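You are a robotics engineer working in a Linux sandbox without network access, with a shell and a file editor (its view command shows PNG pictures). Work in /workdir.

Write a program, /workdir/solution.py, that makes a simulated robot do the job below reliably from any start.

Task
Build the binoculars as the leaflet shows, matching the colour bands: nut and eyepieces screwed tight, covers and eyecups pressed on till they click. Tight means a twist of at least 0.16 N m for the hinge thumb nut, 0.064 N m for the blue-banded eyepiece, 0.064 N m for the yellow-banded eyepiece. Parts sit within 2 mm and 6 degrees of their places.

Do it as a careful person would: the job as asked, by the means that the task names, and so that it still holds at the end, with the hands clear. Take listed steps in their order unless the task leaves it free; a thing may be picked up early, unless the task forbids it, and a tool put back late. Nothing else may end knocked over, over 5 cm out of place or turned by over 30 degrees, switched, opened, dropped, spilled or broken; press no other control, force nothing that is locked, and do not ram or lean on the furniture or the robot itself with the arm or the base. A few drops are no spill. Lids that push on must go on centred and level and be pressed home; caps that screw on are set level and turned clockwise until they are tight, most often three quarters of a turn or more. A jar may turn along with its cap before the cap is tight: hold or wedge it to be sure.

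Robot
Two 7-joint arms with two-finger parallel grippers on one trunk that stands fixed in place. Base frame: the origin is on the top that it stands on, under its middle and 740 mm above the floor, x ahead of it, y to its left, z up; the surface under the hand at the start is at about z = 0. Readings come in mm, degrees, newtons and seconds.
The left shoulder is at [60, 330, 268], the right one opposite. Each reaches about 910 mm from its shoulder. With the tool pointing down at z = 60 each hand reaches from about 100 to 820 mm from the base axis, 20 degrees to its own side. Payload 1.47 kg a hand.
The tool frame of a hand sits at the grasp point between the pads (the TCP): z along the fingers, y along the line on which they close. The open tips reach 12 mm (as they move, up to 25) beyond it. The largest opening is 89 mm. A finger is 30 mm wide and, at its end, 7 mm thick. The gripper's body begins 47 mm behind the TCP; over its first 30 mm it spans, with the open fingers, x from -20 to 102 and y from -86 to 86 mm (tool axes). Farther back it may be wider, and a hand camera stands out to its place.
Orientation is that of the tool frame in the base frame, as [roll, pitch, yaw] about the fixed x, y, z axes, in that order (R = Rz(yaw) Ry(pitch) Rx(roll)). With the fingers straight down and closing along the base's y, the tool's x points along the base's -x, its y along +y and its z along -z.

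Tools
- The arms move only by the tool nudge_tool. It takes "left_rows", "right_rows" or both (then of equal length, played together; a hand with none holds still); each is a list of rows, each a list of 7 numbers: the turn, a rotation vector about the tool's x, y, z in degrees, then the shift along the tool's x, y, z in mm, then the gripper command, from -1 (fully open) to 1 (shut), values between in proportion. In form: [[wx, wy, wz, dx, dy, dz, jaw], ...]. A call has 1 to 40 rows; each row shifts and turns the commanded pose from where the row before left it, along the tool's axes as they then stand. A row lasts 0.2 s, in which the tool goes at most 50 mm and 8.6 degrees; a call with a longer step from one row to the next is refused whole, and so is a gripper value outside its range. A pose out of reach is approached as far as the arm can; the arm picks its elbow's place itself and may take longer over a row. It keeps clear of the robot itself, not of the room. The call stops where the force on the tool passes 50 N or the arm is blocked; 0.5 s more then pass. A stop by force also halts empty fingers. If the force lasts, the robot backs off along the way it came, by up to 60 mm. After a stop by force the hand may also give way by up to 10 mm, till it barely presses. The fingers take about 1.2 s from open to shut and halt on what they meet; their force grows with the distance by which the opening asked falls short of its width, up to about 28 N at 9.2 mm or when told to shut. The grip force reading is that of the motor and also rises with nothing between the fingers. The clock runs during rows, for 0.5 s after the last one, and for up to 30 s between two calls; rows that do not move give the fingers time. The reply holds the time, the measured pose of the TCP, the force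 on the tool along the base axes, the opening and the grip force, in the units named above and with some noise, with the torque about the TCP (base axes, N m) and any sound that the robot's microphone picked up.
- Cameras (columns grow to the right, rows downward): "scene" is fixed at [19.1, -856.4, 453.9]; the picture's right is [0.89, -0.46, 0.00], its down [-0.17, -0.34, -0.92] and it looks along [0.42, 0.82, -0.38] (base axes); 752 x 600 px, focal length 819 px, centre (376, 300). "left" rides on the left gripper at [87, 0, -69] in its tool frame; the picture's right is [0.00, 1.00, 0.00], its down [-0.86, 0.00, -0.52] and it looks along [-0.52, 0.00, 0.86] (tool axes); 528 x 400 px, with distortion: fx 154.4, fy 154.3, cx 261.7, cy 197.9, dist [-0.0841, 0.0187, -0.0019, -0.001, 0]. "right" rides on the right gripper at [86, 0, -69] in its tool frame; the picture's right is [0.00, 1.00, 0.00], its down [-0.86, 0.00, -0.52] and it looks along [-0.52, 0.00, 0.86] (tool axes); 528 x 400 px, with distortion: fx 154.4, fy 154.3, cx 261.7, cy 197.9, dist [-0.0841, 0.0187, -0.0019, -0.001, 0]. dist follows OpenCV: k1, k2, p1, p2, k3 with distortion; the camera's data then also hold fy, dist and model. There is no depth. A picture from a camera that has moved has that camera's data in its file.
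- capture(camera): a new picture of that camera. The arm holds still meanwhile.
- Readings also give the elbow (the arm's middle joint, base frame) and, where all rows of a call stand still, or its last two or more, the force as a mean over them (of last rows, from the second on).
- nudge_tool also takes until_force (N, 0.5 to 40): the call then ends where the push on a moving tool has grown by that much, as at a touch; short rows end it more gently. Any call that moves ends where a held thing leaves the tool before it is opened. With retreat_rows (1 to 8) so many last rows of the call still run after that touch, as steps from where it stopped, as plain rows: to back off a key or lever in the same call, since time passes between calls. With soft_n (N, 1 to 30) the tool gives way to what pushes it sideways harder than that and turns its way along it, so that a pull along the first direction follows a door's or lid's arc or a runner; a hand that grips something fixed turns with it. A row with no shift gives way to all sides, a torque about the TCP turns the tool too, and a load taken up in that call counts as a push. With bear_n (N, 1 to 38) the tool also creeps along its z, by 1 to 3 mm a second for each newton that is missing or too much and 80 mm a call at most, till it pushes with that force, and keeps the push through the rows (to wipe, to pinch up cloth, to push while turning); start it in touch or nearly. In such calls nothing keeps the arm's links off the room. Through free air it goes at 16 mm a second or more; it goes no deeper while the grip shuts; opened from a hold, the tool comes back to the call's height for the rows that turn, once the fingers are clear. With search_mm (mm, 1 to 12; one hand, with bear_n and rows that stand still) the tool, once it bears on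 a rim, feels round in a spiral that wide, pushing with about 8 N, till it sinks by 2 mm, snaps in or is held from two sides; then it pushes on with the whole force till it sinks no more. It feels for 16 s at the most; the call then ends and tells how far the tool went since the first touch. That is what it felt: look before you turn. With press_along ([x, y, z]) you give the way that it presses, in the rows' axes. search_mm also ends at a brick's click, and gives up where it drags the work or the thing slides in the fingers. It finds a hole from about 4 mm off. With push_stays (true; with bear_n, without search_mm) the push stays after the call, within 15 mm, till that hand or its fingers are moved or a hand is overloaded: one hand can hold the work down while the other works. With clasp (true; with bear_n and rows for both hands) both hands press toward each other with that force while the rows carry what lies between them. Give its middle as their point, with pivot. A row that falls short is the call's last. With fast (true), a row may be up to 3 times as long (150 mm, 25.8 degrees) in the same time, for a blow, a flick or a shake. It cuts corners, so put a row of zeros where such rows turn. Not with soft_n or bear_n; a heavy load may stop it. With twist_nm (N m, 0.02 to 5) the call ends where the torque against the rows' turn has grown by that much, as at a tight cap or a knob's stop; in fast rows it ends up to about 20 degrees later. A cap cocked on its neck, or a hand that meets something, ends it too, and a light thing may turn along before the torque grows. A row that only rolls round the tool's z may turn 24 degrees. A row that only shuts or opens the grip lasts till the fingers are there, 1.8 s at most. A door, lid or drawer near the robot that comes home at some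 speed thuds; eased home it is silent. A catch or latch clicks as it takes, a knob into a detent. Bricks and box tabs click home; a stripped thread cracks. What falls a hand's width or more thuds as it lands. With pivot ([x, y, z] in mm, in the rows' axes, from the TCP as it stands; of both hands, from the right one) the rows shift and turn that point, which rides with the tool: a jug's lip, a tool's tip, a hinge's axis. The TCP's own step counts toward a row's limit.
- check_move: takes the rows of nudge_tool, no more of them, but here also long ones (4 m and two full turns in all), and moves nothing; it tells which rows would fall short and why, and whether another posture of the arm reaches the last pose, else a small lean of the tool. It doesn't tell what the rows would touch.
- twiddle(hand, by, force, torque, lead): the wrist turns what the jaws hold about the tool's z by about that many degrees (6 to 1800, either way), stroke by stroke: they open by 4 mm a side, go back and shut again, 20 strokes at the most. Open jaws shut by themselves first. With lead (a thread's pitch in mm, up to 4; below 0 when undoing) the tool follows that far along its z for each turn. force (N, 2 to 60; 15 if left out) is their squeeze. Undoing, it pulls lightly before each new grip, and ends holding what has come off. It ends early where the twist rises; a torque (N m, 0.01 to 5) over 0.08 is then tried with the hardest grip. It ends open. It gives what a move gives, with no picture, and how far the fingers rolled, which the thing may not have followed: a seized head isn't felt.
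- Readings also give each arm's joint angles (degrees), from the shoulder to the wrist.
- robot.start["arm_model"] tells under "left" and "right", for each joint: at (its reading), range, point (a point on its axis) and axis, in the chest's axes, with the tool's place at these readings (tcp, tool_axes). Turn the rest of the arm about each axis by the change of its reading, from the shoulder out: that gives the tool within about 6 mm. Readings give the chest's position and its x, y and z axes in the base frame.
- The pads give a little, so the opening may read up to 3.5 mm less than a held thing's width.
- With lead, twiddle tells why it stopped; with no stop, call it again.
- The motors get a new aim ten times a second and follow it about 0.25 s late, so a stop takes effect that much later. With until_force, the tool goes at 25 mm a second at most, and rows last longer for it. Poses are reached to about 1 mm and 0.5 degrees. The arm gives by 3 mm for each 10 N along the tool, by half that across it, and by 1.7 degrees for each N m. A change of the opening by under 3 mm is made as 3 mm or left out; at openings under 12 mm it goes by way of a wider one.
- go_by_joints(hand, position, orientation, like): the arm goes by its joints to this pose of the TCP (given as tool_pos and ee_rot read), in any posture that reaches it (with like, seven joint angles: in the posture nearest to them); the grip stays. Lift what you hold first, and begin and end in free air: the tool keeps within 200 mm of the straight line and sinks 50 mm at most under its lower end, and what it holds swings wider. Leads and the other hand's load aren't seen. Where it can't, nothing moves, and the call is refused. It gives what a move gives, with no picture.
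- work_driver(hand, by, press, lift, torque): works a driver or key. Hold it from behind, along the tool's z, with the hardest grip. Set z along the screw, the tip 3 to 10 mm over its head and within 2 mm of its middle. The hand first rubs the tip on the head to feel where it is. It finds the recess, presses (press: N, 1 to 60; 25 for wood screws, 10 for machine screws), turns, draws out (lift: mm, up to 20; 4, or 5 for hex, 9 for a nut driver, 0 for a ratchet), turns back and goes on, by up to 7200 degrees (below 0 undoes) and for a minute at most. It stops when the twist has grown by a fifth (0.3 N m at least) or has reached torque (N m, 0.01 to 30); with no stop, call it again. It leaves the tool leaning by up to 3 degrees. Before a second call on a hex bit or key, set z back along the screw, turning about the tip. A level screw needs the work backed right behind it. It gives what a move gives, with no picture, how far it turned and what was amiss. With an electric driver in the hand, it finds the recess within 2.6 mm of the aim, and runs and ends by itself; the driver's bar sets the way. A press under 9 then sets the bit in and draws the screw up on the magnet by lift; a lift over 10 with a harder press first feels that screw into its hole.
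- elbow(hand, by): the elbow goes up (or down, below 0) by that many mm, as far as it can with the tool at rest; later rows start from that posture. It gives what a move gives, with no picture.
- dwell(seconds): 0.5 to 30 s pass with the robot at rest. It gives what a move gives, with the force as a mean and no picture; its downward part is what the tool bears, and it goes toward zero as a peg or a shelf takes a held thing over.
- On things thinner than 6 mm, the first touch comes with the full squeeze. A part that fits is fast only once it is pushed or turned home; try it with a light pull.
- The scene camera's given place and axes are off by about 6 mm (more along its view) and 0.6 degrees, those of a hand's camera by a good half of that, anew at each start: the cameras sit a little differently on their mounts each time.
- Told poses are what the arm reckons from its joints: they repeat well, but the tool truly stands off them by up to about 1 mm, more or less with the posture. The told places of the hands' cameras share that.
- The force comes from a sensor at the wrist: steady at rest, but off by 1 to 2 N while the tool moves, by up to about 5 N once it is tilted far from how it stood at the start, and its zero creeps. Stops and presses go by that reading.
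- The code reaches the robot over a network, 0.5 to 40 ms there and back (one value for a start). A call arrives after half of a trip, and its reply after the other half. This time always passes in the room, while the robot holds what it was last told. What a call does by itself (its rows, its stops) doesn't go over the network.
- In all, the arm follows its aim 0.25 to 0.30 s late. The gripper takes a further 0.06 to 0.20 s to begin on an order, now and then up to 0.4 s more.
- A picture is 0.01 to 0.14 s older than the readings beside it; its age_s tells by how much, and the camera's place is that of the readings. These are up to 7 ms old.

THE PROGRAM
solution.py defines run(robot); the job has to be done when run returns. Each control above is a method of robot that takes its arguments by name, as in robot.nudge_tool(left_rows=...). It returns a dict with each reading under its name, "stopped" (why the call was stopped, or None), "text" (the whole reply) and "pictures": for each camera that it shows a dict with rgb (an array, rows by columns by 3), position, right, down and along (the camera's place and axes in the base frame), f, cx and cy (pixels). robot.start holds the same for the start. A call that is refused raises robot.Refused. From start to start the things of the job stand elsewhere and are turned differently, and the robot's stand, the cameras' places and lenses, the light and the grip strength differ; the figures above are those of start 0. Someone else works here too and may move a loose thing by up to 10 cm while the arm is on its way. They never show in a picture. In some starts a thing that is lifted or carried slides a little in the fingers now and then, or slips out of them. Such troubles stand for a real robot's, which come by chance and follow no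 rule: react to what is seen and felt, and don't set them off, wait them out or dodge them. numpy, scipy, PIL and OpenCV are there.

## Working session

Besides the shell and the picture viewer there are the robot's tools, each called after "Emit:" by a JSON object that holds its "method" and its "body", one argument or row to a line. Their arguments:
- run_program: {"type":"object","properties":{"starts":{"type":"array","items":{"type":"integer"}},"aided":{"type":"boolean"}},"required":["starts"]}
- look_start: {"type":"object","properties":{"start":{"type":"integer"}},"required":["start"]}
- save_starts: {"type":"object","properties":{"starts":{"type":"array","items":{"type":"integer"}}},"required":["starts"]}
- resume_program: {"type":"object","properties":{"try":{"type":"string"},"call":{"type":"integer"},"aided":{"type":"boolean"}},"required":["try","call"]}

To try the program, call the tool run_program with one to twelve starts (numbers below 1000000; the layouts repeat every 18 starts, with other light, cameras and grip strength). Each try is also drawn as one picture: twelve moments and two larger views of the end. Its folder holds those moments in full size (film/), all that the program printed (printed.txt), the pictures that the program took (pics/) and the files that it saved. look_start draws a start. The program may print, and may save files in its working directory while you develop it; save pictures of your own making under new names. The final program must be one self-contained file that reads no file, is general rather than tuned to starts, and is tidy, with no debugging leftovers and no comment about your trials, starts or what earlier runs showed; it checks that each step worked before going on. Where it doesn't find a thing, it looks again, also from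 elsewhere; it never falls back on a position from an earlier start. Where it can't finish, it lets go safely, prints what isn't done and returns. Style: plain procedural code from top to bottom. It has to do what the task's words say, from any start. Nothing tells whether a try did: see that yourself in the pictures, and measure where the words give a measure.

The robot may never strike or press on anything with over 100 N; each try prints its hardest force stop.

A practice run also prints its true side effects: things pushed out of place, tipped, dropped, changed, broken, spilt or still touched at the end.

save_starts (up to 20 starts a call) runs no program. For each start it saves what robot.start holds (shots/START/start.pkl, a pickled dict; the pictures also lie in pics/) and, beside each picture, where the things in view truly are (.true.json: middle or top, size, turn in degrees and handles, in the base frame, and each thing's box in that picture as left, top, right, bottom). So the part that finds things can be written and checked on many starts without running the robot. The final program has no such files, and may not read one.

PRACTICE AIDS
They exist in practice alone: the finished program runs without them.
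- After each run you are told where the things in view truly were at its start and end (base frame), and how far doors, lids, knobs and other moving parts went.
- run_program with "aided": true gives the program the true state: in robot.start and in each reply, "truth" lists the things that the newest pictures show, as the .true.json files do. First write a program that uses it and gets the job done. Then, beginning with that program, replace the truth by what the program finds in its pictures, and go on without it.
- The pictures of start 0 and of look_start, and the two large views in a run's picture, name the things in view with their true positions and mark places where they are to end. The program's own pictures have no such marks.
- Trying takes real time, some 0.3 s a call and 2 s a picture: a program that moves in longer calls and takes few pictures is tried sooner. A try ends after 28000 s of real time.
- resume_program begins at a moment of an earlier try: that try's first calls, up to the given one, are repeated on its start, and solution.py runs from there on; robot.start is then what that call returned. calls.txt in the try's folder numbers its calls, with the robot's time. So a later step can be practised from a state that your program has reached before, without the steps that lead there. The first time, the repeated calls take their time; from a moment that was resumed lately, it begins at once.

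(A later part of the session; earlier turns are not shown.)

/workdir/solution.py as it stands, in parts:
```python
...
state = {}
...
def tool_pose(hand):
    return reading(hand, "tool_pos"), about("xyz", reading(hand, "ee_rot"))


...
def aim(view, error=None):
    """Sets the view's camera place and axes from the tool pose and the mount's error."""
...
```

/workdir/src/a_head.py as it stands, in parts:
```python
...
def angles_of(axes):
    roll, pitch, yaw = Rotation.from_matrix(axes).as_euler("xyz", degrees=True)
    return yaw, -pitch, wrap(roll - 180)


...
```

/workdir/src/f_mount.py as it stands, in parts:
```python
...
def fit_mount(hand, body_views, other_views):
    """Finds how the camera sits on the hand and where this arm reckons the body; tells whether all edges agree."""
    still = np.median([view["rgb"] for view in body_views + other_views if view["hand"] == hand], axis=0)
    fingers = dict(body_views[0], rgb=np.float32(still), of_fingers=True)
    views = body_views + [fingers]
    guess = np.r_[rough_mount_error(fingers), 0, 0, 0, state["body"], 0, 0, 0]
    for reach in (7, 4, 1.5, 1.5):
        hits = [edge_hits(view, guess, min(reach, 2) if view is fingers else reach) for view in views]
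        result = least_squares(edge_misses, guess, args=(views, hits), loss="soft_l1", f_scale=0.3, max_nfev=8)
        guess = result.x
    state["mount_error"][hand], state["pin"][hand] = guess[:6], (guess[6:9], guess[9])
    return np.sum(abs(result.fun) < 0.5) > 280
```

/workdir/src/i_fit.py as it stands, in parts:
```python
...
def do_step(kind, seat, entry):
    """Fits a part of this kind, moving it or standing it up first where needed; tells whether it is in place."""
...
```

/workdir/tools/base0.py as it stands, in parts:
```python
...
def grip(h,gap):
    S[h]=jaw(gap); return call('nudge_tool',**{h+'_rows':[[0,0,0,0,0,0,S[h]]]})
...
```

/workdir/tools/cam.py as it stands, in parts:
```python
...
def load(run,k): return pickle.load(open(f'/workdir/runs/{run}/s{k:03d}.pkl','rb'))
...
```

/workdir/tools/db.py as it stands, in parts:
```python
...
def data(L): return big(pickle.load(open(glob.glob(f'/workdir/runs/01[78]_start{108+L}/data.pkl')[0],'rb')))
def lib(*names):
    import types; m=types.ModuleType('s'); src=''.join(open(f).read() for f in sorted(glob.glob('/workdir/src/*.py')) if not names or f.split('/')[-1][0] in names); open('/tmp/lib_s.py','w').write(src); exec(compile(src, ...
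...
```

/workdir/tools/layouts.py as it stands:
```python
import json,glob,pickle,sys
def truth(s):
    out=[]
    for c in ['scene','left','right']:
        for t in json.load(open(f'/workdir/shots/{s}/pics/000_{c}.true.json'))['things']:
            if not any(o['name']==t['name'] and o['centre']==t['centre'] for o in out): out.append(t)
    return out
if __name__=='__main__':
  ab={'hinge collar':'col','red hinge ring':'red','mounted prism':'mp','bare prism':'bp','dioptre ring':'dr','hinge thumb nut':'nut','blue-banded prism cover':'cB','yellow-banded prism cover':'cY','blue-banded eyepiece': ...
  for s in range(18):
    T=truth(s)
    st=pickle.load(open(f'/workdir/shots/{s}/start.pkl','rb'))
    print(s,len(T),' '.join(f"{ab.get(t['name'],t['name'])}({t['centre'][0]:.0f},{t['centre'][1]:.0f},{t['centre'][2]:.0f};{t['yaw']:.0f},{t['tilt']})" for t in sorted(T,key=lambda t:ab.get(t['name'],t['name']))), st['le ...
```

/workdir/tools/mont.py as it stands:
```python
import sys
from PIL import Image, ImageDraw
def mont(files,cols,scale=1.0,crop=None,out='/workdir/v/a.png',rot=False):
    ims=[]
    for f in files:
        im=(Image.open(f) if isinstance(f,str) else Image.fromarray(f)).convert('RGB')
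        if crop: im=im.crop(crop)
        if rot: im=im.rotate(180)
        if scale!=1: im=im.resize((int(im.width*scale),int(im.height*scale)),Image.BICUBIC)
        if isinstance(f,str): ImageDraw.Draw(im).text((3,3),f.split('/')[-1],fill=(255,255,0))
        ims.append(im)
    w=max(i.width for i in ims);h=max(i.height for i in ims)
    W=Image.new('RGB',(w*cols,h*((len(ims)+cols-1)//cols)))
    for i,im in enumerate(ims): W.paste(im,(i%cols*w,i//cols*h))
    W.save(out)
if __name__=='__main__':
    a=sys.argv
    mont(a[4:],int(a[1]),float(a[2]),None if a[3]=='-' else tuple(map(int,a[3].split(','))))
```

```bash
cd /workdir; cat > /tmp/t.py <<'E'
import sys; sys.path.insert(0,'/workdir/tools')
from db import *; import time
open('/tmp/x','w')
s=lib(); X,g=pickle.load(open('/workdir/v/cal3.pkl','rb'))
ls=s.least_squares
def spy(*a,**k):
    r=ls(*a,**k); s.last=r; return r
s.least_squares=spy; N=[];E=[]
for L in range(18):
    d=data(L); s.state.update(mount=d['mount'],mount_error={},pin={},body=d['body'])
    for h in s.SIDE:
        t=time.time(); s.fit_mount(h,d['cal'][h],d['views']); N.append(int((abs(s.last.fun)<.5).sum())); E.append(abs(s.last.x-X[L,h])[:10])
print(sorted(N),np.max(E,0),time.time()-t)
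s.state['body']=d['body']+[14,0,0]; s.fit_mount(h,d['cal'][h],d['views']); print((abs(s.last.fun)<.5).sum(),s.last.x-X[L,h])
E
python3 /tmp/t.py
cat > tools/dev.py <<'E'


# ---- development hooks
import pickle, sys, time, traceback
np.set_printoptions(precision=1, suppress=True, linewidth=200)
LOG = open('log.txt', 'w', buffering=1); KEPT = []; CALLS = [0]
def note(*a): print(*a, file=LOG)
def slim(o):
    if isinstance(o, dict): return {k: (v.astype(np.uint8) if k == 'rgb' else slim(v)) for k, v in o.items() if k != 'slopes'}
    if isinstance(o, (list, tuple)): return [slim(v) for v in o]
    return o.copy() if isinstance(o, np.ndarray) else o
def brief(o):
    if isinstance(o, dict) and 'spec' in o: return f"<{o['hand']} {o['purpose']} {o['part']['kind']} {o['part']['place'][:2]} {o['part']['heading']:.0f} spec{np.array(o['spec'])} c{o['cost']:.1f}" + (f" held{o['held'][0]}" if 'held' in o else '') + '>'
    if isinstance(o, dict) and 'kind' in o: return f"<{o['kind']} {o['place'][:2]} {o['heading']:.0f} fit{o.get('fit',0):.2f} sup{o.get('support',0):.2f}{' lying' if o['lying'] else ''}>"
    if isinstance(o, np.ndarray): return str(o) if o.size < 4 else str(np.array(angles_of(o))) if o.shape == (3, 3) else '..'
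    if isinstance(o, list): return f'[{len(o)}]'
    if isinstance(o, tuple): return '(' + ' '.join(map(brief, o)) + ')'
    if isinstance(o, float): return f'{o:.2f}'
    return str(o)[:40]
_command = command
def command(name, **k):
    r = _command(name, **k); CALLS[0] += 1; state['last'] = r
    if name == 'capture':
        T = r.get('truth') or []
        for t in T: state.setdefault('truth', {})[t['name'] + str(round(t['centre'][0] / 30)) + str(round(t['centre'][1] / 30))] = t
        return r
    h = k.get('hand') or ('left' if 'left_rows' in k else 'right')
    if name == 'check_move':
        if h + ' hand would fall short' in r: note('      SHORT', h, str(r[h + ' hand would fall short'])[:200])
        return r
    rows = k.get(h + '_rows', []); snd = [l[:80] for l in r['text'].split('\n') if l.startswith('heard')]
    note(f"      {CALLS[0]} {r['clock']:.0f}s {h[0]} {name[:5]}{len(rows)}", *[f'{a[:5]}={v:.2f}' for a, v in k.items() if isinstance(v, (int, float))], np.array(r[h + '_tool_pos']), np.array(angles_of(tool_pose(h)[1])), 'F', np.array(r[h + '_wrist_force']), 'M', r[h + '_moment'], 'gap', r[h + '_finger_gap'], ('STOP ' + r['stopped'][:70]) if r['stopped'] else '', *snd)
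    return r
_take_view = take_view
def take_view(hand):
    v = _take_view(hand); f = sys._getframe(1); grip = f.f_locals.get('grip')
    v['tag'] = f.f_code.co_name; v['truth'] = state['last'].get('truth'); v['call'] = CALLS[0]; v['step'] = len(state['fitted'])
    k = slim(v); k['grip'] = slim(grip); k['pin'] = slim(state['pin']); k['parts'] = slim(state['parts'])
    if hand in state['pin']: aim(k)
    pickle.dump(k, open(f'view{CALLS[0]:04d}.pkl', 'wb'))
    if grip and v['truth']:
        near = min(v['truth'], key=lambda t: np.linalg.norm(np.array(t['centre']) - (tool_pose(hand)[0] + 15 * tool_pose(hand)[1][:, 2] if 'held' in grip else grip['part']['place'])))
        note('     truth', v['tag'], near['name'], near['centre'], near['yaw'], near['tilt'], 'in tool', (np.array(near['centre']) - tool_pose(hand)[0]) @ tool_pose(hand)[1])
    return v
def traced(name):
    f = globals()[name]
    def g(*a, **k):
        t = time.process_time(); r = f(*a, **k)
        note(f"@{CALLS[0]} {state['reply']['clock']:.0f}s", name, *map(brief, a), '->', brief(r), f'cpu{time.process_time()-t:.0f}')
        if name == 'take_stock': note(*['\n   ' + brief(p) for p in state['parts']])
        if name == 'calibrate': note('   ', state['mount_error'][a[0]], state['pin'][a[0]])
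        if name in ('do_step', 'get_bearings', 'put_down'): pickle.dump(slim({k: v for k, v in state.items() if k not in ('robot', 'reply', 'last')}), open(f'state{CALLS[0]:04d}.pk', 'wb'))
        return r
    globals()[name] = g
for _n in 'calibrate take_stock get_bearings choose_grip take put_down feel_in screw_tight push touch_top fasten fit_held do_step check_hold'.split():
    if _n in globals(): traced(_n)
_measure = measure
def measure(part, views, *a):
    r = _measure(part, views, *a)
    if sys._getframe(1).f_code.co_name == 'take': note('     measured', brief(r))
    return r
_run = run
def run(robot):
    try:
        if RESUME:
            state.update(pickle.load(open(RESUME, 'rb')), robot=robot, reply=robot.start); CALLS[0] = int(RESUME[-7:-3])
            for kind, seat, entry in STEPS[len(state['fitted']):LAST]:
                if not do_step(kind, np.array(seat, float), entry): print('FAILED', kind); break
        else:
            del STEPS[99:]; _run(robot)
    except Exception:
        note(traceback.format_exc()); print(traceback.format_exc()[-600:])
E
cat > mk.sh <<'E'
#!/bin/bash
# mk.sh [final | statefile [last]]
cd /workdir
if [ "$1" = final ]; then cat src/*.py > solution.py; else (cat src/*.py tools/dev.py; echo "RESUME='$1'; LAST=${2:-99}") > solution.py; fi
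python3 -m py_compile solution.py && wc -l solution.py
E
chmod +x mk.sh; ./mk.sh; python3 -m pyflakes solution.py 2>&1 | head
```

```text
[484, 533, 543, 544, 545, 561, 567, 567, 568, 569, 571, 571, 571, 572, 572, 574, 575, 575, 577, 578, 578, 579, 580, 580, 582, 583, 584, 585, 586, 586, 587, 588, 589, 590, 592, 595] [0.08 0.09 0.05 0.02 0.04 0.02 0.01 0.03 0.08 0.02] 0.6323738098144531
125 [-0.06  1.88 -0.82 -1.05  0.03  0.12 12.41  0.54  0.46 -1.81 -2.15 -0.04]
1242 solution.py
python3.13: No module named pyflakes
```

```bash
cd /workdir; sed -i 's/< 0.5) > 280/< 0.5) > 350/' src/f_mount.py; ./mk.sh
```

```text
1242 solution.py
```

Emit:
{"method": "run_program", "body": {
  "starts": [0,1,2,4,5,6],
  "aided": true
}}

```text
start 0: the program ran to its end; ended at 1393 s after 927 calls; force stops 0; side effects: none; picture: runs/029_start0/film.png
truly, at the start (base frame, mm): hinge collar middle [410.0, 177.0, 7.0], turned 132.0 degrees; red hinge ring middle [388.0, -234.0, 5.0], turned -170.0 degrees; mounted prism middle [215.0, 195.0, 10.0], turned -47.0 degrees; bare prism middle [333.0, 180.0, 10.0], turned -53.0 degrees; dioptre ring middle [255.0, 339.0, 5.0], turned 156.0 degrees; mounted prism middle [393.0, -154.0, 10.0], turned 120.0 degrees; bare prism middle [404.0, -423.0, 10.0], turned -170.0 degrees; dioptre ring middle [410.0, -327.0, 5.0], turned -97.0 degrees; hinge thumb nut middle [112.0, -84.0, 7.0], turned -93.0 degrees; blue-banded prism cover middle [407.0, 16.0, 29.0], turned -116.0 degrees; blue-banded eyepiece middle [334.0, -171.0, 12.0], turned 135.0 degrees; rubber eyecup middle [108.0, 204.0, 9.0], turned -23.0 degrees; yellow-banded prism cover middle [277.0, -363.0, 29.0], turned 39.0 degrees; yellow-banded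 eyepiece middle [182.0, -222.0, 12.0], turned -157.0 degrees; rubber eyecup middle [429.0, -89.0, 9.0], turned 156.0 degrees; binocular body middle [316.0, -50.0, 57.0], turned -90.0 degrees
truly, at the end (base frame, mm): dioptre ring middle [255.0, 339.0, 5.0], turned 156.0 degrees; dioptre ring middle [410.0, -327.0, 5.0], turned -97.0 degrees; blue-banded prism cover middle [315.0, -3.0, 94.0], turned -90.0 degrees; blue-banded eyepiece middle [304.0, -13.0, 128.0], turned 90.0 degrees; rubber eyecup middle [108.0, 204.0, 9.0], turned -23.0 degrees; yellow-banded prism cover middle [315.0, -95.0, 94.0], turned -90.0 degrees; yellow-banded eyepiece middle [160.0, 61.0, 18.0], turned -12.0 degrees; rubber eyecup middle [429.0, -89.0, 9.0], turned 156.0 degrees
Not fitted: yellow eyepiece, dioptre ring, dioptre ring, eyecup, eyecup

start 1: the program ran to its end; ended at 968 s after 565 calls; force stops 0; side effects: none; picture: runs/029_start1/film.png
truly, at the start (base frame, mm): hinge collar middle [411.0, 106.0, 7.0], turned -173.0 degrees; red hinge ring middle [243.0, -137.0, 5.0], turned -106.0 degrees; mounted prism middle [230.0, 337.0, 10.0], turned 45.0 degrees; bare prism middle [339.0, 224.0, 10.0], turned 158.0 degrees; dioptre ring middle [451.0, 231.0, 5.0], turned 139.0 degrees; mounted prism middle [169.0, 34.0, 10.0], turned -142.0 degrees; bare prism middle [488.0, -193.0, 10.0], turned -122.0 degrees; dioptre ring middle [182.0, -310.0, 5.0], turned 130.0 degrees; hinge thumb nut middle [297.0, -174.0, 7.0], turned 153.0 degrees; blue-banded prism cover middle [449.0, 393.0, 29.0], turned 72.0 degrees; blue-banded eyepiece middle [232.0, 123.0, 12.0], turned 79.0 degrees; rubber eyecup middle [405.0, -119.0, 9.0], turned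 -32.0 degrees; yellow-banded prism cover middle [365.0, -356.0, 29.0], turned 43.0 degrees; yellow-banded eyepiece middle [174.0, -132.0, 12.0], turned -62.0 degrees; rubber eyecup middle [397.0, -37.0, 9.0], turned 160.0 degrees; binocular body middle [316.0, 0.0, 57.0], turned -90.0 degrees
truly, at the end (base frame, mm): red hinge ring middle [316.0, -1.0, 91.0], turned -32.0 degrees; mounted prism middle [316.0, -37.0, 73.0], turned 180.0 degrees; dioptre ring middle [451.0, 231.0, 5.0], turned 139.0 degrees; bare prism middle [325.0, -46.0, 93.0], turned -91.0 degrees; dioptre ring middle [182.0, -310.0, 5.0], turned 130.0 degrees; hinge thumb nut middle [316.0, -1.0, 103.0], turned -127.0 degrees; blue-banded prism cover middle [314.0, 46.0, 96.0], turned -180.0 degrees; blue-banded eyepiece middle [232.0, 123.0, 12.0], turned 79.0 degrees; rubber eyecup middle [405.0, -119.0, 9.0], turned -32.0 degrees; yellow-banded prism cover middle [365.0, -356.0, 29.0], turned 43.0 degrees; yellow-banded eyepiece middle [174.0, -132.0, 12.0], turned -62.0 degrees; rubber eyecup middle [397.0, -37.0, 9.0], turned 160.0 degrees
Not fitted: blue cover, yellow cover, blue eyepiece, yellow eyepiece, dioptre ring, dioptre ring, eyecup, eyecup

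start 2: the program ran to its end; ended at 1254 s after 703 calls; force stops 0; side effects: none; picture: runs/029_start2/film.png
truly, at the start (base frame, mm): hinge collar middle [499.0, 238.0, 7.0], turned 168.0 degrees; red hinge ring middle [434.0, -379.0, 5.0], turned -117.0 degrees; mounted prism middle [333.0, 194.0, 10.0], turned 56.0 degrees; bare prism middle [237.0, -65.0, 10.0], turned -145.0 degrees; dioptre ring middle [305.0, 93.0, 5.0], turned 4.0 degrees; mounted prism middle [217.0, -2.0, 10.0], turned -24.0 degrees; bare prism middle [453.0, -58.0, 10.0], turned -60.0 degrees; dioptre ring middle [308.0, -206.0, 5.0], turned 115.0 degrees; hinge thumb nut middle [374.0, -193.0, 7.0], turned -8.0 degrees; blue-banded prism cover middle [405.0, 63.0, 29.0], turned -146.0 degrees; blue-banded eyepiece middle [352.0, 285.0, 12.0], turned 83.0 degrees; rubber eyecup middle [200.0, 180.0, 9.0], turned -149.0 degrees; yellow-banded prism cover middle [223.0, -202.0, 29.0], turned -123.0 degrees; yellow-banded eyepiece middle [415.0, -149.0, 12.0], turned -6.0 degrees; rubber eyecup middle [265.0, -417.0, 9.0], turned -82.0 degrees; binocular body middle [316.0, -50.0, 57.0], turned -90.0 degrees
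truly, at the end (base frame, mm): red hinge ring middle [317.0, -51.0, 91.0], turned -143.0 degrees; mounted prism middle [315.0, -15.0, 73.0], turned 0.0 degrees; bare prism middle [326.0, -5.0, 93.0], turned -90.0 degrees; dioptre ring middle [305.0, 93.0, 5.0], turned 4.0 degrees; mounted prism middle [315.0, -87.0, 73.0], turned -180.0 degrees; bare prism middle [479.0, -41.0, 10.0], turned -54.0 degrees; dioptre ring middle [308.0, -206.0, 5.0], turned 115.0 degrees; hinge thumb nut middle [316.0, -51.0, 103.0], turned 121.0 degrees; blue-banded prism cover middle [405.0, 63.0, 29.0], turned -146.0 degrees; blue-banded eyepiece middle [352.0, 285.0, 12.0], turned 83.0 degrees; rubber eyecup middle [200.0, 180.0, 9.0], turned -149.0 degrees; yellow-banded prism cover middle [223.0, -202.0, 29.0], turned -123.0 degrees; yellow-banded eyepiece middle [415.0, -149.0, 12.0], turned -6.0 degrees; rubber eyecup middle [265.0, -417.0, 9.0], turned -82.0 degrees
Not fitted: bare prism, blue cover, yellow cover, blue eyepiece, yellow eyepiece, dioptre ring, dioptre ring, eyecup, eyecup

start 4: the program ran to its end; ended at 1659 s after 1095 calls; force stops 0; side effects: none; picture: runs/029_start4/film.png
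truly, at the start (base frame, mm): hinge collar middle [217.0, -200.0, 7.0], turned 4.0 degrees; red hinge ring middle [405.0, -108.0, 5.0], turned -47.0 degrees; mounted prism middle [463.0, -37.0, 10.0], turned 5.0 degrees; bare prism middle [234.0, 309.0, 10.0], turned 17.0 degrees; dioptre ring middle [161.0, 273.0, 5.0], turned -77.0 degrees; mounted prism middle [149.0, -93.0, 10.0], turned -170.0 degrees; bare prism middle [503.0, -353.0, 10.0], turned 169.0 degrees; dioptre ring middle [238.0, -11.0, 5.0], turned 16.0 degrees; hinge thumb nut middle [234.0, -271.0, 7.0], turned -14.0 degrees; blue-banded prism cover middle [125.0, 93.0, 29.0], turned -156.0 degrees; blue-banded eyepiece middle [386.0, -187.0, 12.0], turned 15.0 degrees; rubber eyecup middle [224.0, 97.0, 9.0], turned 158.0 degrees; yellow-banded prism cover middle [412.0, -277.0, 29.0], turned 27.0 degrees; yellow-banded eyepiece middle [359.0, 121.0, 12.0], turned 90.0 degrees; rubber eyecup middle [327.0, -230.0, 9.0], turned -19.0 degrees; binocular leaflet middle [614.0, -25.0, 133.0], turned -94.0 degrees
truly, at the end (base frame, mm): red hinge ring middle [316.0, -51.0, 91.0], turned -125.0 degrees; dioptre ring middle [161.0, 273.0, 5.0], turned -77.0 degrees; dioptre ring middle [238.0, -11.0, 5.0], turned 16.0 degrees; hinge thumb nut middle [316.0, -50.0, 103.0], turned 120.0 degrees; blue-banded prism cover middle [316.0, -4.0, 94.0], turned -91.0 degrees; blue-banded eyepiece middle [305.0, -14.0, 128.0], turned 169.0 degrees; rubber eyecup middle [224.0, 97.0, 9.0], turned 158.0 degrees; yellow-banded prism cover middle [315.0, -96.0, 94.0], turned -91.0 degrees; yellow-banded eyepiece middle [400.0, 159.0, 12.0], turned 63.0 degrees; rubber eyecup middle [327.0, -230.0, 9.0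], turned -19.0 degrees
Not fitted: yellow eyepiece, dioptre ring, dioptre ring, eyecup, eyecup

start 5: the program ran to its end; ended at 1329 s after 927 calls; force stops 0; side effects: none; picture: runs/029_start5/film.png
truly, at the start (base frame, mm): hinge collar middle [463.0, -106.0, 7.0], turned 105.0 degrees; red hinge ring middle [375.0, -472.0, 5.0], turned -104.0 degrees; mounted prism middle [523.0, 179.0, 10.0], turned -175.0 degrees; bare prism middle [461.0, -31.0, 10.0], turned 21.0 degrees; dioptre ring middle [408.0, 86.0, 5.0], turned -161.0 degrees; mounted prism middle [280.0, -288.0, 10.0], turned -170.0 degrees; bare prism middle [218.0, -143.0, 10.0], turned -13.0 degrees; dioptre ring middle [320.0, -418.0, 5.0], turned -72.0 degrees; hinge thumb nut middle [478.0, -191.0, 7.0], turned 28.0 degrees; blue-banded prism cover middle [299.0, 189.0, 29.0], turned -14.0 degrees; blue-banded eyepiece middle [407.0, -160.0, 12.0], turned -32.0 degrees; rubber eyecup middle [225.0, 23.0, 9.0], turned -92.0 degrees; yellow-banded prism cover middle [231.0, -428.0, 29.0], turned -141.0 degrees; yellow-banded eyepiece middle [454.0, 23.0, 12.0], turned 100.0 degrees; rubber eyecup middle [387.0, -363.0, 9.0], turned 30.0 degrees; binocular leaflet middle [616.0, -149.0, 133.0], turned -91.0 degrees
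truly, at the end (base frame, mm): red hinge ring middle [316.0, -99.0, 91.0], turned -67.0 degrees; dioptre ring middle [408.0, 86.0, 5.0], turned -161.0 degrees; dioptre ring middle [320.0, -418.0, 5.0], turned -72.0 degrees; hinge thumb nut middle [316.0, -100.0, 103.0], turned 63.0 degrees; blue-banded prism cover middle [316.0, -54.0, 94.0], turned -90.0 degrees; blue-banded eyepiece middle [305.0, -63.0, 128.0], turned -99.0 degrees; rubber eyecup middle [225.0, 23.0, 9.0], turned -92.0 degrees; yellow-banded prism cover middle [315.0, -146.0, 94.0], turned -91.0 degrees; yellow-banded eyepiece middle [440.0, 221.0, 18.0], turned -141.0 degrees; rubber eyecup middle [387.0, -363.0, 9.0], turned 30.0 degrees
Not fitted: yellow eyepiece, dioptre ring, dioptre ring, eyecup, eyecup

start 6: the program ran to its end; ended at 2277 s after 1739 calls; force stops 0; side effects: none; picture: runs/029_start6/film.png
truly, at the start (base frame, mm): hinge collar middle [408.0, 288.0, 7.0], turned -179.0 degrees; red hinge ring middle [455.0, -289.0, 5.0], turned -103.0 degrees; mounted prism middle [300.0, 325.0, 10.0], turned 154.0 degrees; bare prism middle [350.0, 247.0, 10.0], turned -68.0 degrees; dioptre ring middle [188.0, 60.0, 5.0], turned -89.0 degrees; mounted prism middle [373.0, -114.0, 10.0], turned -8.0 degrees; bare prism middle [276.0, -259.0, 10.0], turned -37.0 degrees; dioptre ring middle [391.0, -231.0, 5.0], turned 97.0 degrees; hinge thumb nut middle [425.0, -128.0, 7.0], turned 9.0 degrees; blue-banded prism cover middle [76.0, 176.0, 29.0], turned -98.0 degrees; blue-banded eyepiece middle [266.0, 196.0, 12.0], turned 86.0 degrees; rubber eyecup middle [377.0, 24.0, 9.0], turned -148.0 degrees; yellow-banded prism cover middle [193.0,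 -293.0, 29.0], turned 104.0 degrees; yellow-banded eyepiece middle [152.0, -65.0, 12.0], turned -119.0 degrees; rubber eyecup middle [85.0, -65.0, 9.0], turned -163.0 degrees; binocular body middle [266.0, 0.0, 57.0], turned -90.0 degrees
truly, at the end (base frame, mm): red hinge ring middle [265.0, -1.0, 91.0], turned -105.0 degrees; mounted prism middle [264.0, -36.0, 73.0], turned 0.0 degrees; dioptre ring middle [188.0, 60.0, 5.0], turned -89.0 degrees; bare prism middle [275.0, -47.0, 93.0], turned -90.0 degrees; dioptre ring middle [391.0, -231.0, 5.0], turned 97.0 degrees; hinge thumb nut middle [265.0, 0.0, 103.0], turned 50.0 degrees; blue-banded prism cover middle [265.0, 46.0, 94.0], turned -90.0 degrees; rubber eyecup middle [377.0, 24.0, 9.0], turned -148.0 degrees; yellow-banded prism cover middle [182.0, -213.0, 30.0], turned -167.0 degrees; yellow-banded eyepiece middle [152.0, -65.0, 12.0], turned -119.0 degrees; rubber eyecup middle [85.0, -65.0, 9.0], turned -163.0 degrees; ribbed grip ring middle [305.0, -940.0, 13.0], turned -90.0 degrees
Not fitted: yellow cover, blue eyepiece, yellow eyepiece, dioptre ring, dioptre ring, eyecup, eyecup
```

```bash
cd /workdir; for s in 0 1 2 4 5 6; do echo == $s; grep '^@' runs/029_start$s/log.txt | grep -E -- '-> (False|None)|take_stock' | cut -c1-170 | head -14; done
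```

```text
== 0
@52 108s take_stock [14] -> None cpu14
@221 419s take <right seat mounted prism [215.1 194.5] 133 spec[270.    0.    0.   10.5  -6. ] c0.4> -> False cpu0
@252 472s take_stock [14] -> None cpu13
@528 861s push right 18 -> False cpu0
@739 1158s fit_held <right seat yellow eyepiece [160.3  80.2] 16 spec[ 0  0  0 22  0] c0.3 held[-0.3  0.  47.7]> [-11. -36. 123.] 129 -> False cpu0
@762 1185s fit_held <right seat yellow eyepiece [159.8  59.4] 76 spec[ 0  0  0 22  0] c0.3 held[-0.4  0.2 46.4]> [-11. -36. 123.] 129 -> False cpu0
@783 1211s fit_held <right seat yellow eyepiece [160.7  61.8] 76 spec[ 0  0  0 22  0] c0.3 held[-0.6 -0.  46.8]> [-11. -36. 123.] 129 -> False cpu0
@806 1238s fit_held <right seat yellow eyepiece [159.1  59.2] 76 spec[ 0  0  0 22  0] c0.3 held[-0.6 -0.3 46.8]> [-11. -36. 123.] 129 -> False cpu0
@829 1266s fit_held <right seat yellow eyepiece [160.1  61.3] 76 spec[ 0  0  0 22  0] c0.3 held[ 0.3 -0.1 46.4]> [-11. -36. 123.] 129 -> False cpu0
@852 1293s fit_held <right seat yellow eyepiece [159.5  60.3] 76 spec[ 0  0  0 22  0] c0.3 held[-0.5 -0.3 47.4]> [-11. -36. 123.] 129 -> False cpu0
@875 1321s fit_held <right seat yellow eyepiece [159.7  59.3] 76 spec[ 0  0  0 22  0] c0.3 held[-1.1 -0.1 47.9]> [-11. -36. 123.] 129 -> False cpu0
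@898 1348s fit_held <right seat yellow eyepiece [159.4  60.1] 76 spec[ 0  0  0 22  0] c0.3 held[ 0.4 -0.2 47.6]> [-11. -36. 123.] 129 -> False cpu0
@918 1374s fit_held <right seat yellow eyepiece [159.8  60.1] 76 spec[ 0  0  0 22  0] c0.3 held[-0.8 -0.  46.7]> [-11. -36. 123.] 129 -> False cpu0
@925 1386s do_step yellow eyepiece [-11. -36. 123.] 129 -> False cpu12
== 1
@52 108s take_stock [14] -> None cpu14
@394 649s feel_in <left seat blue cover [540.1 440.2] -77 spec[90  0  0 21  0] c0.4 held[ 0.1  0.1 41.3]> [315.9  45.9 100.6] [90.1 -0.   0. ] 44.80 -> False cpu0
@394 649s fit_held <left seat blue cover [540.1 440.2] -77 spec[90  0  0 21  0] c0.4 held[ 0.1  0.1 41.3]> [ 0.  46.  59.2] 104 -> False cpu0
@397 654s put_down <left seat blue cover [540.1 440.2] -77 spec[90  0  0 21  0] c0.4 held[ 0.1  0.1 41.3]> [ 0.  46.  59.2] -> False cpu0
@429 711s take_stock [14] -> None cpu11
@479 807s push left 18 -> False cpu0
@498 829s push left 38 -> False cpu0
@499 831s fasten <left seat blue cover [539.6 440.1] -77 spec[90  0  0 21  0] c0.4 held[-0.5 -0.1 42.5]> [ 0.  46.  59.2] 0.03 -> False cpu0
@499 831s fit_held <left seat blue cover [539.6 440.1] -77 spec[90  0  0 21  0] c0.4 held[-0.5 -0.1 42.5]> [ 0.  46.  59.2] 104 -> False cpu0
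@531 887s take_stock [14] -> None cpu10
@531 887s choose_grip blue cover [ 0.  46.  59.2] [2] -> None cpu0
@563 950s take_stock [14] -> None cpu11
@563 950s choose_grip blue cover [ 0.  46.  59.2] [2] -> None cpu0
@563 950s do_step blue cover [ 0.  46.  59.2] 104 -> False cpu37
== 2
@52 107s take_stock [14] -> None cpu14
@238 442s take <right seat mounted prism [161.7  59.7] 85 spec[90.   0.   0.  10.5 -6. ] c0.3> -> False cpu0
@270 496s take_stock [14] -> None cpu13
@332 598s take <right move bare prism [452.3 -58.6] 128 spec[  0.    0.  -12.   10.5   0. ] c2.7> -> False cpu0
@363 649s take_stock [14] -> None cpu12
@379 688s take <right move bare prism [460.6 -54.1] 130 spec[  0.    0.  -12.   10.5   0. ] c2.7> -> False cpu0
@413 742s take_stock [14] -> None cpu10
@428 772s take <left move bare prism [233.6 -64.6] 33 spec[  0.    0.  -12.   10.5   0. ] c2.7> -> False cpu0
@460 828s take_stock [14] -> None cpu12
@564 976s take <right move bare prism [463.5 -52.8] 130 spec[  0.    0.  -12.   10.5   0. ] c3.0> -> False cpu0
@596 1029s take_stock [14] -> None cpu11
@610 1066s take <right move bare prism [466.  -50.9] 131 spec[  0.    0.  -12.   10.5   0. ] c3.0> -> False cpu0
@641 1118s take_stock [14] -> None cpu14
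@657 1157s take <right move bare prism [474.  -55.7] 124 spec[180.    0.   12.   10.5  -7. ] c3.4> -> False cpu0
== 4
@51 107s take_stock [14] -> None cpu14
@104 217s take <left seat nut [ 235.3 -270.5] 0 spec[150.    0.    0.    2.5   0. ] c0.5> -> False cpu0
@135 269s take_stock [14] -> None cpu14
@140 298s take <left seat nut [ 235.  -270.2] 0 spec[150.    0.    0.    2.5   0. ] c0.5> -> False cpu0
@172 351s take_stock [14] -> None cpu13
@426 756s feel_in <right seat bare prism [ 499.7 -354.5] 164 spec[180   0   0   7   0] c0.3 held[ 0.2 -0.2 31.4]> [325.1  -3.9 114.4] [-90.1  -0.    0. ] 5.00 -> False cp
@426 756s fit_held <right seat bare prism [ 499.7 -354.5] 164 spec[180   0   0   7   0] c0.3 held[ 0.2 -0.2 31.4]> [ 9.  45.8 83. ] 88 -> False cpu0
@528 870s fit_held <right seat bare prism [231.1 306.8] 197 spec[180   0   0   7   0] c0.5 held[ 0.5  0.1 31.3]> [  9.  -45.8  83. ] 88 -> False cpu0
@756 1192s fit_held <left seat blue eyepiece [ 159.6 -160.2] -169 spec[90  0  0 22  0] c0.4 held[ 0.5 -0.1 46.9]> [-11.  36. 123.] 129 -> False cpu0
@779 1220s fit_held <left seat blue eyepiece [ 159.8 -120.5] -167 spec[30  0  0 22  0] c0.3 held[ 0.   0.2 47.1]> [-11.  36. 123.] 129 -> False cpu0
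@1093 1653s do_step yellow eyepiece [-11. -36. 123.] 129 -> False cpu17
== 5
@52 108s take_stock [14] -> None cpu14
@611 910s feel_in <right seat blue eyepiece [ 460.7 -540.2] -118 spec[210   0   0  22   0] c0.3 held[ 0.3 -0.  47.2]> [305.2 -63.7 170.1] [-167.7   -0.    -0. ] 6.00 -> F
@611 910s fit_held <right seat blue eyepiece [ 460.7 -540.2] -118 spec[210   0   0  22   0] c0.3 held[ 0.3 -0.  47.2]> [-11.  36. 123.] 129 -> False cpu0
@726 1086s fit_held <left seat yellow eyepiece [540.6 179.2] -107 spec[30  0  0 22  0] c0.4 held[ 0.4  0.1 45.7]> [-11. -36. 123.] 129 -> False cpu0
@748 1113s fit_held <left seat yellow eyepiece [440.  220.8] -46 spec[30  0  0 22  0] c0.3 held[-0.8 -0.2 46.9]> [-11. -36. 123.] 129 -> False cpu0
@771 1140s fit_held <left seat yellow eyepiece [440.6 219.8] -46 spec[30  0  0 22  0] c0.3 held[ 0.   0.  46.5]> [-11. -36. 123.] 129 -> False cpu0
@796 1168s fit_held <left seat yellow eyepiece [440.1 219.1] -46 spec[30  0  0 22  0] c0.3 held[-0.9 -0.1 46. ]> [-11. -36. 123.] 129 -> False cpu0
@819 1195s fit_held <left seat yellow eyepiece [440.3 220. ] -46 spec[30  0  0 22  0] c0.3 held[-0.5 -0.1 46.8]> [-11. -36. 123.] 129 -> False cpu0
@844 1226s fit_held <left seat yellow eyepiece [440.3 220.1] -46 spec[30  0  0 22  0] c0.3 held[ 0.1 -0.2 46.3]> [-11. -36. 123.] 129 -> False cpu0
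@868 1254s fit_held <left seat yellow eyepiece [440.5 220.4] -46 spec[30  0  0 22  0] c0.3 held[-0.1 -0.1 46. ]> [-11. -36. 123.] 129 -> False cpu0
@891 1281s fit_held <left seat yellow eyepiece [440.2 219.1] -46 spec[30  0  0 22  0] c0.3 held[ 0.2 -0.1 47.2]> [-11. -36. 123.] 129 -> False cpu0
@916 1309s fit_held <left seat yellow eyepiece [440.7 220.2] -46 spec[30  0  0 22  0] c0.3 held[-0.1  0.2 46.2]> [-11. -36. 123.] 129 -> False cpu0
@923 1321s do_step yellow eyepiece [-11. -36. 123.] 129 -> False cpu11
== 6
@51 106s take_stock [14] -> None cpu14
@298 496s feel_in <right seat mounted prism [300.8 324.9] 153 spec[270.    0.    0.   10.5  -6. ] c0.5 held[ 5.8  0.  34. ]> [264.8 -29.8  97.2] [-90.  -0.  -0.] 26.00 ->
@298 496s fit_held <right seat mounted prism [300.8 324.9] 153 spec[270.    0.    0.   10.5  -6. ] c0.5 held[ 5.8  0.  34. ]> [ -1.2 -35.8  63. ] 89 -> False cpu0
@479 713s feel_in <left seat bare prism [ 272.4 -255.5] 135 spec[180   0   0   7   0] c0.8 held[-0.9 -0.  33. ]> [275.  -45.5 115.7] [-89.9  -0.    0. ] 5.00 -> False cpu
@479 713s fit_held <left seat bare prism [ 272.4 -255.5] 135 spec[180   0   0   7   0] c0.8 held[-0.9 -0.  33. ]> [  9.  -45.8  83. ] 88 -> False cpu0
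@585 839s feel_in <left seat bare prism [462.8 298. ] 179 spec[180   0   0   7   0] c0.3 held[ 0.7  0.1 31.7]> [275.  -43.9 114.4] [-89.9  -0.    0. ] 5.00 -> False cpu0
@585 839s fit_held <left seat bare prism [462.8 298. ] 179 spec[180   0   0   7   0] c0.3 held[ 0.7  0.1 31.7]> [  9.  -45.8  83. ] 88 -> False cpu0
@671 918s put_down <right move blue cover [ 77.9 176. ] 236 spec[ 90 -15   0  30   0] c2.8 held[  8.3 -35.5  21.4]> [ 0.  46.  59.2] -> False cpu3
@702 972s take_stock [14] -> None cpu11
@763 1013s put_down <right move blue cover [ 78.4 176.9] 235 spec[ 90 -15   0  30   0] c2.8 held[  8.8 -35.5  20.7]> [ 0.  46.  59.2] -> False cpu3
@795 1068s take_stock [14] -> None cpu11
@824 1097s take <right move blue cover [ 75.5 178.8] 238 spec[ 90 -15   0  15   0] c2.8> -> False cpu0
@856 1150s take_stock [14] -> None cpu11
@953 1292s push left 18 -> False cpu0
```

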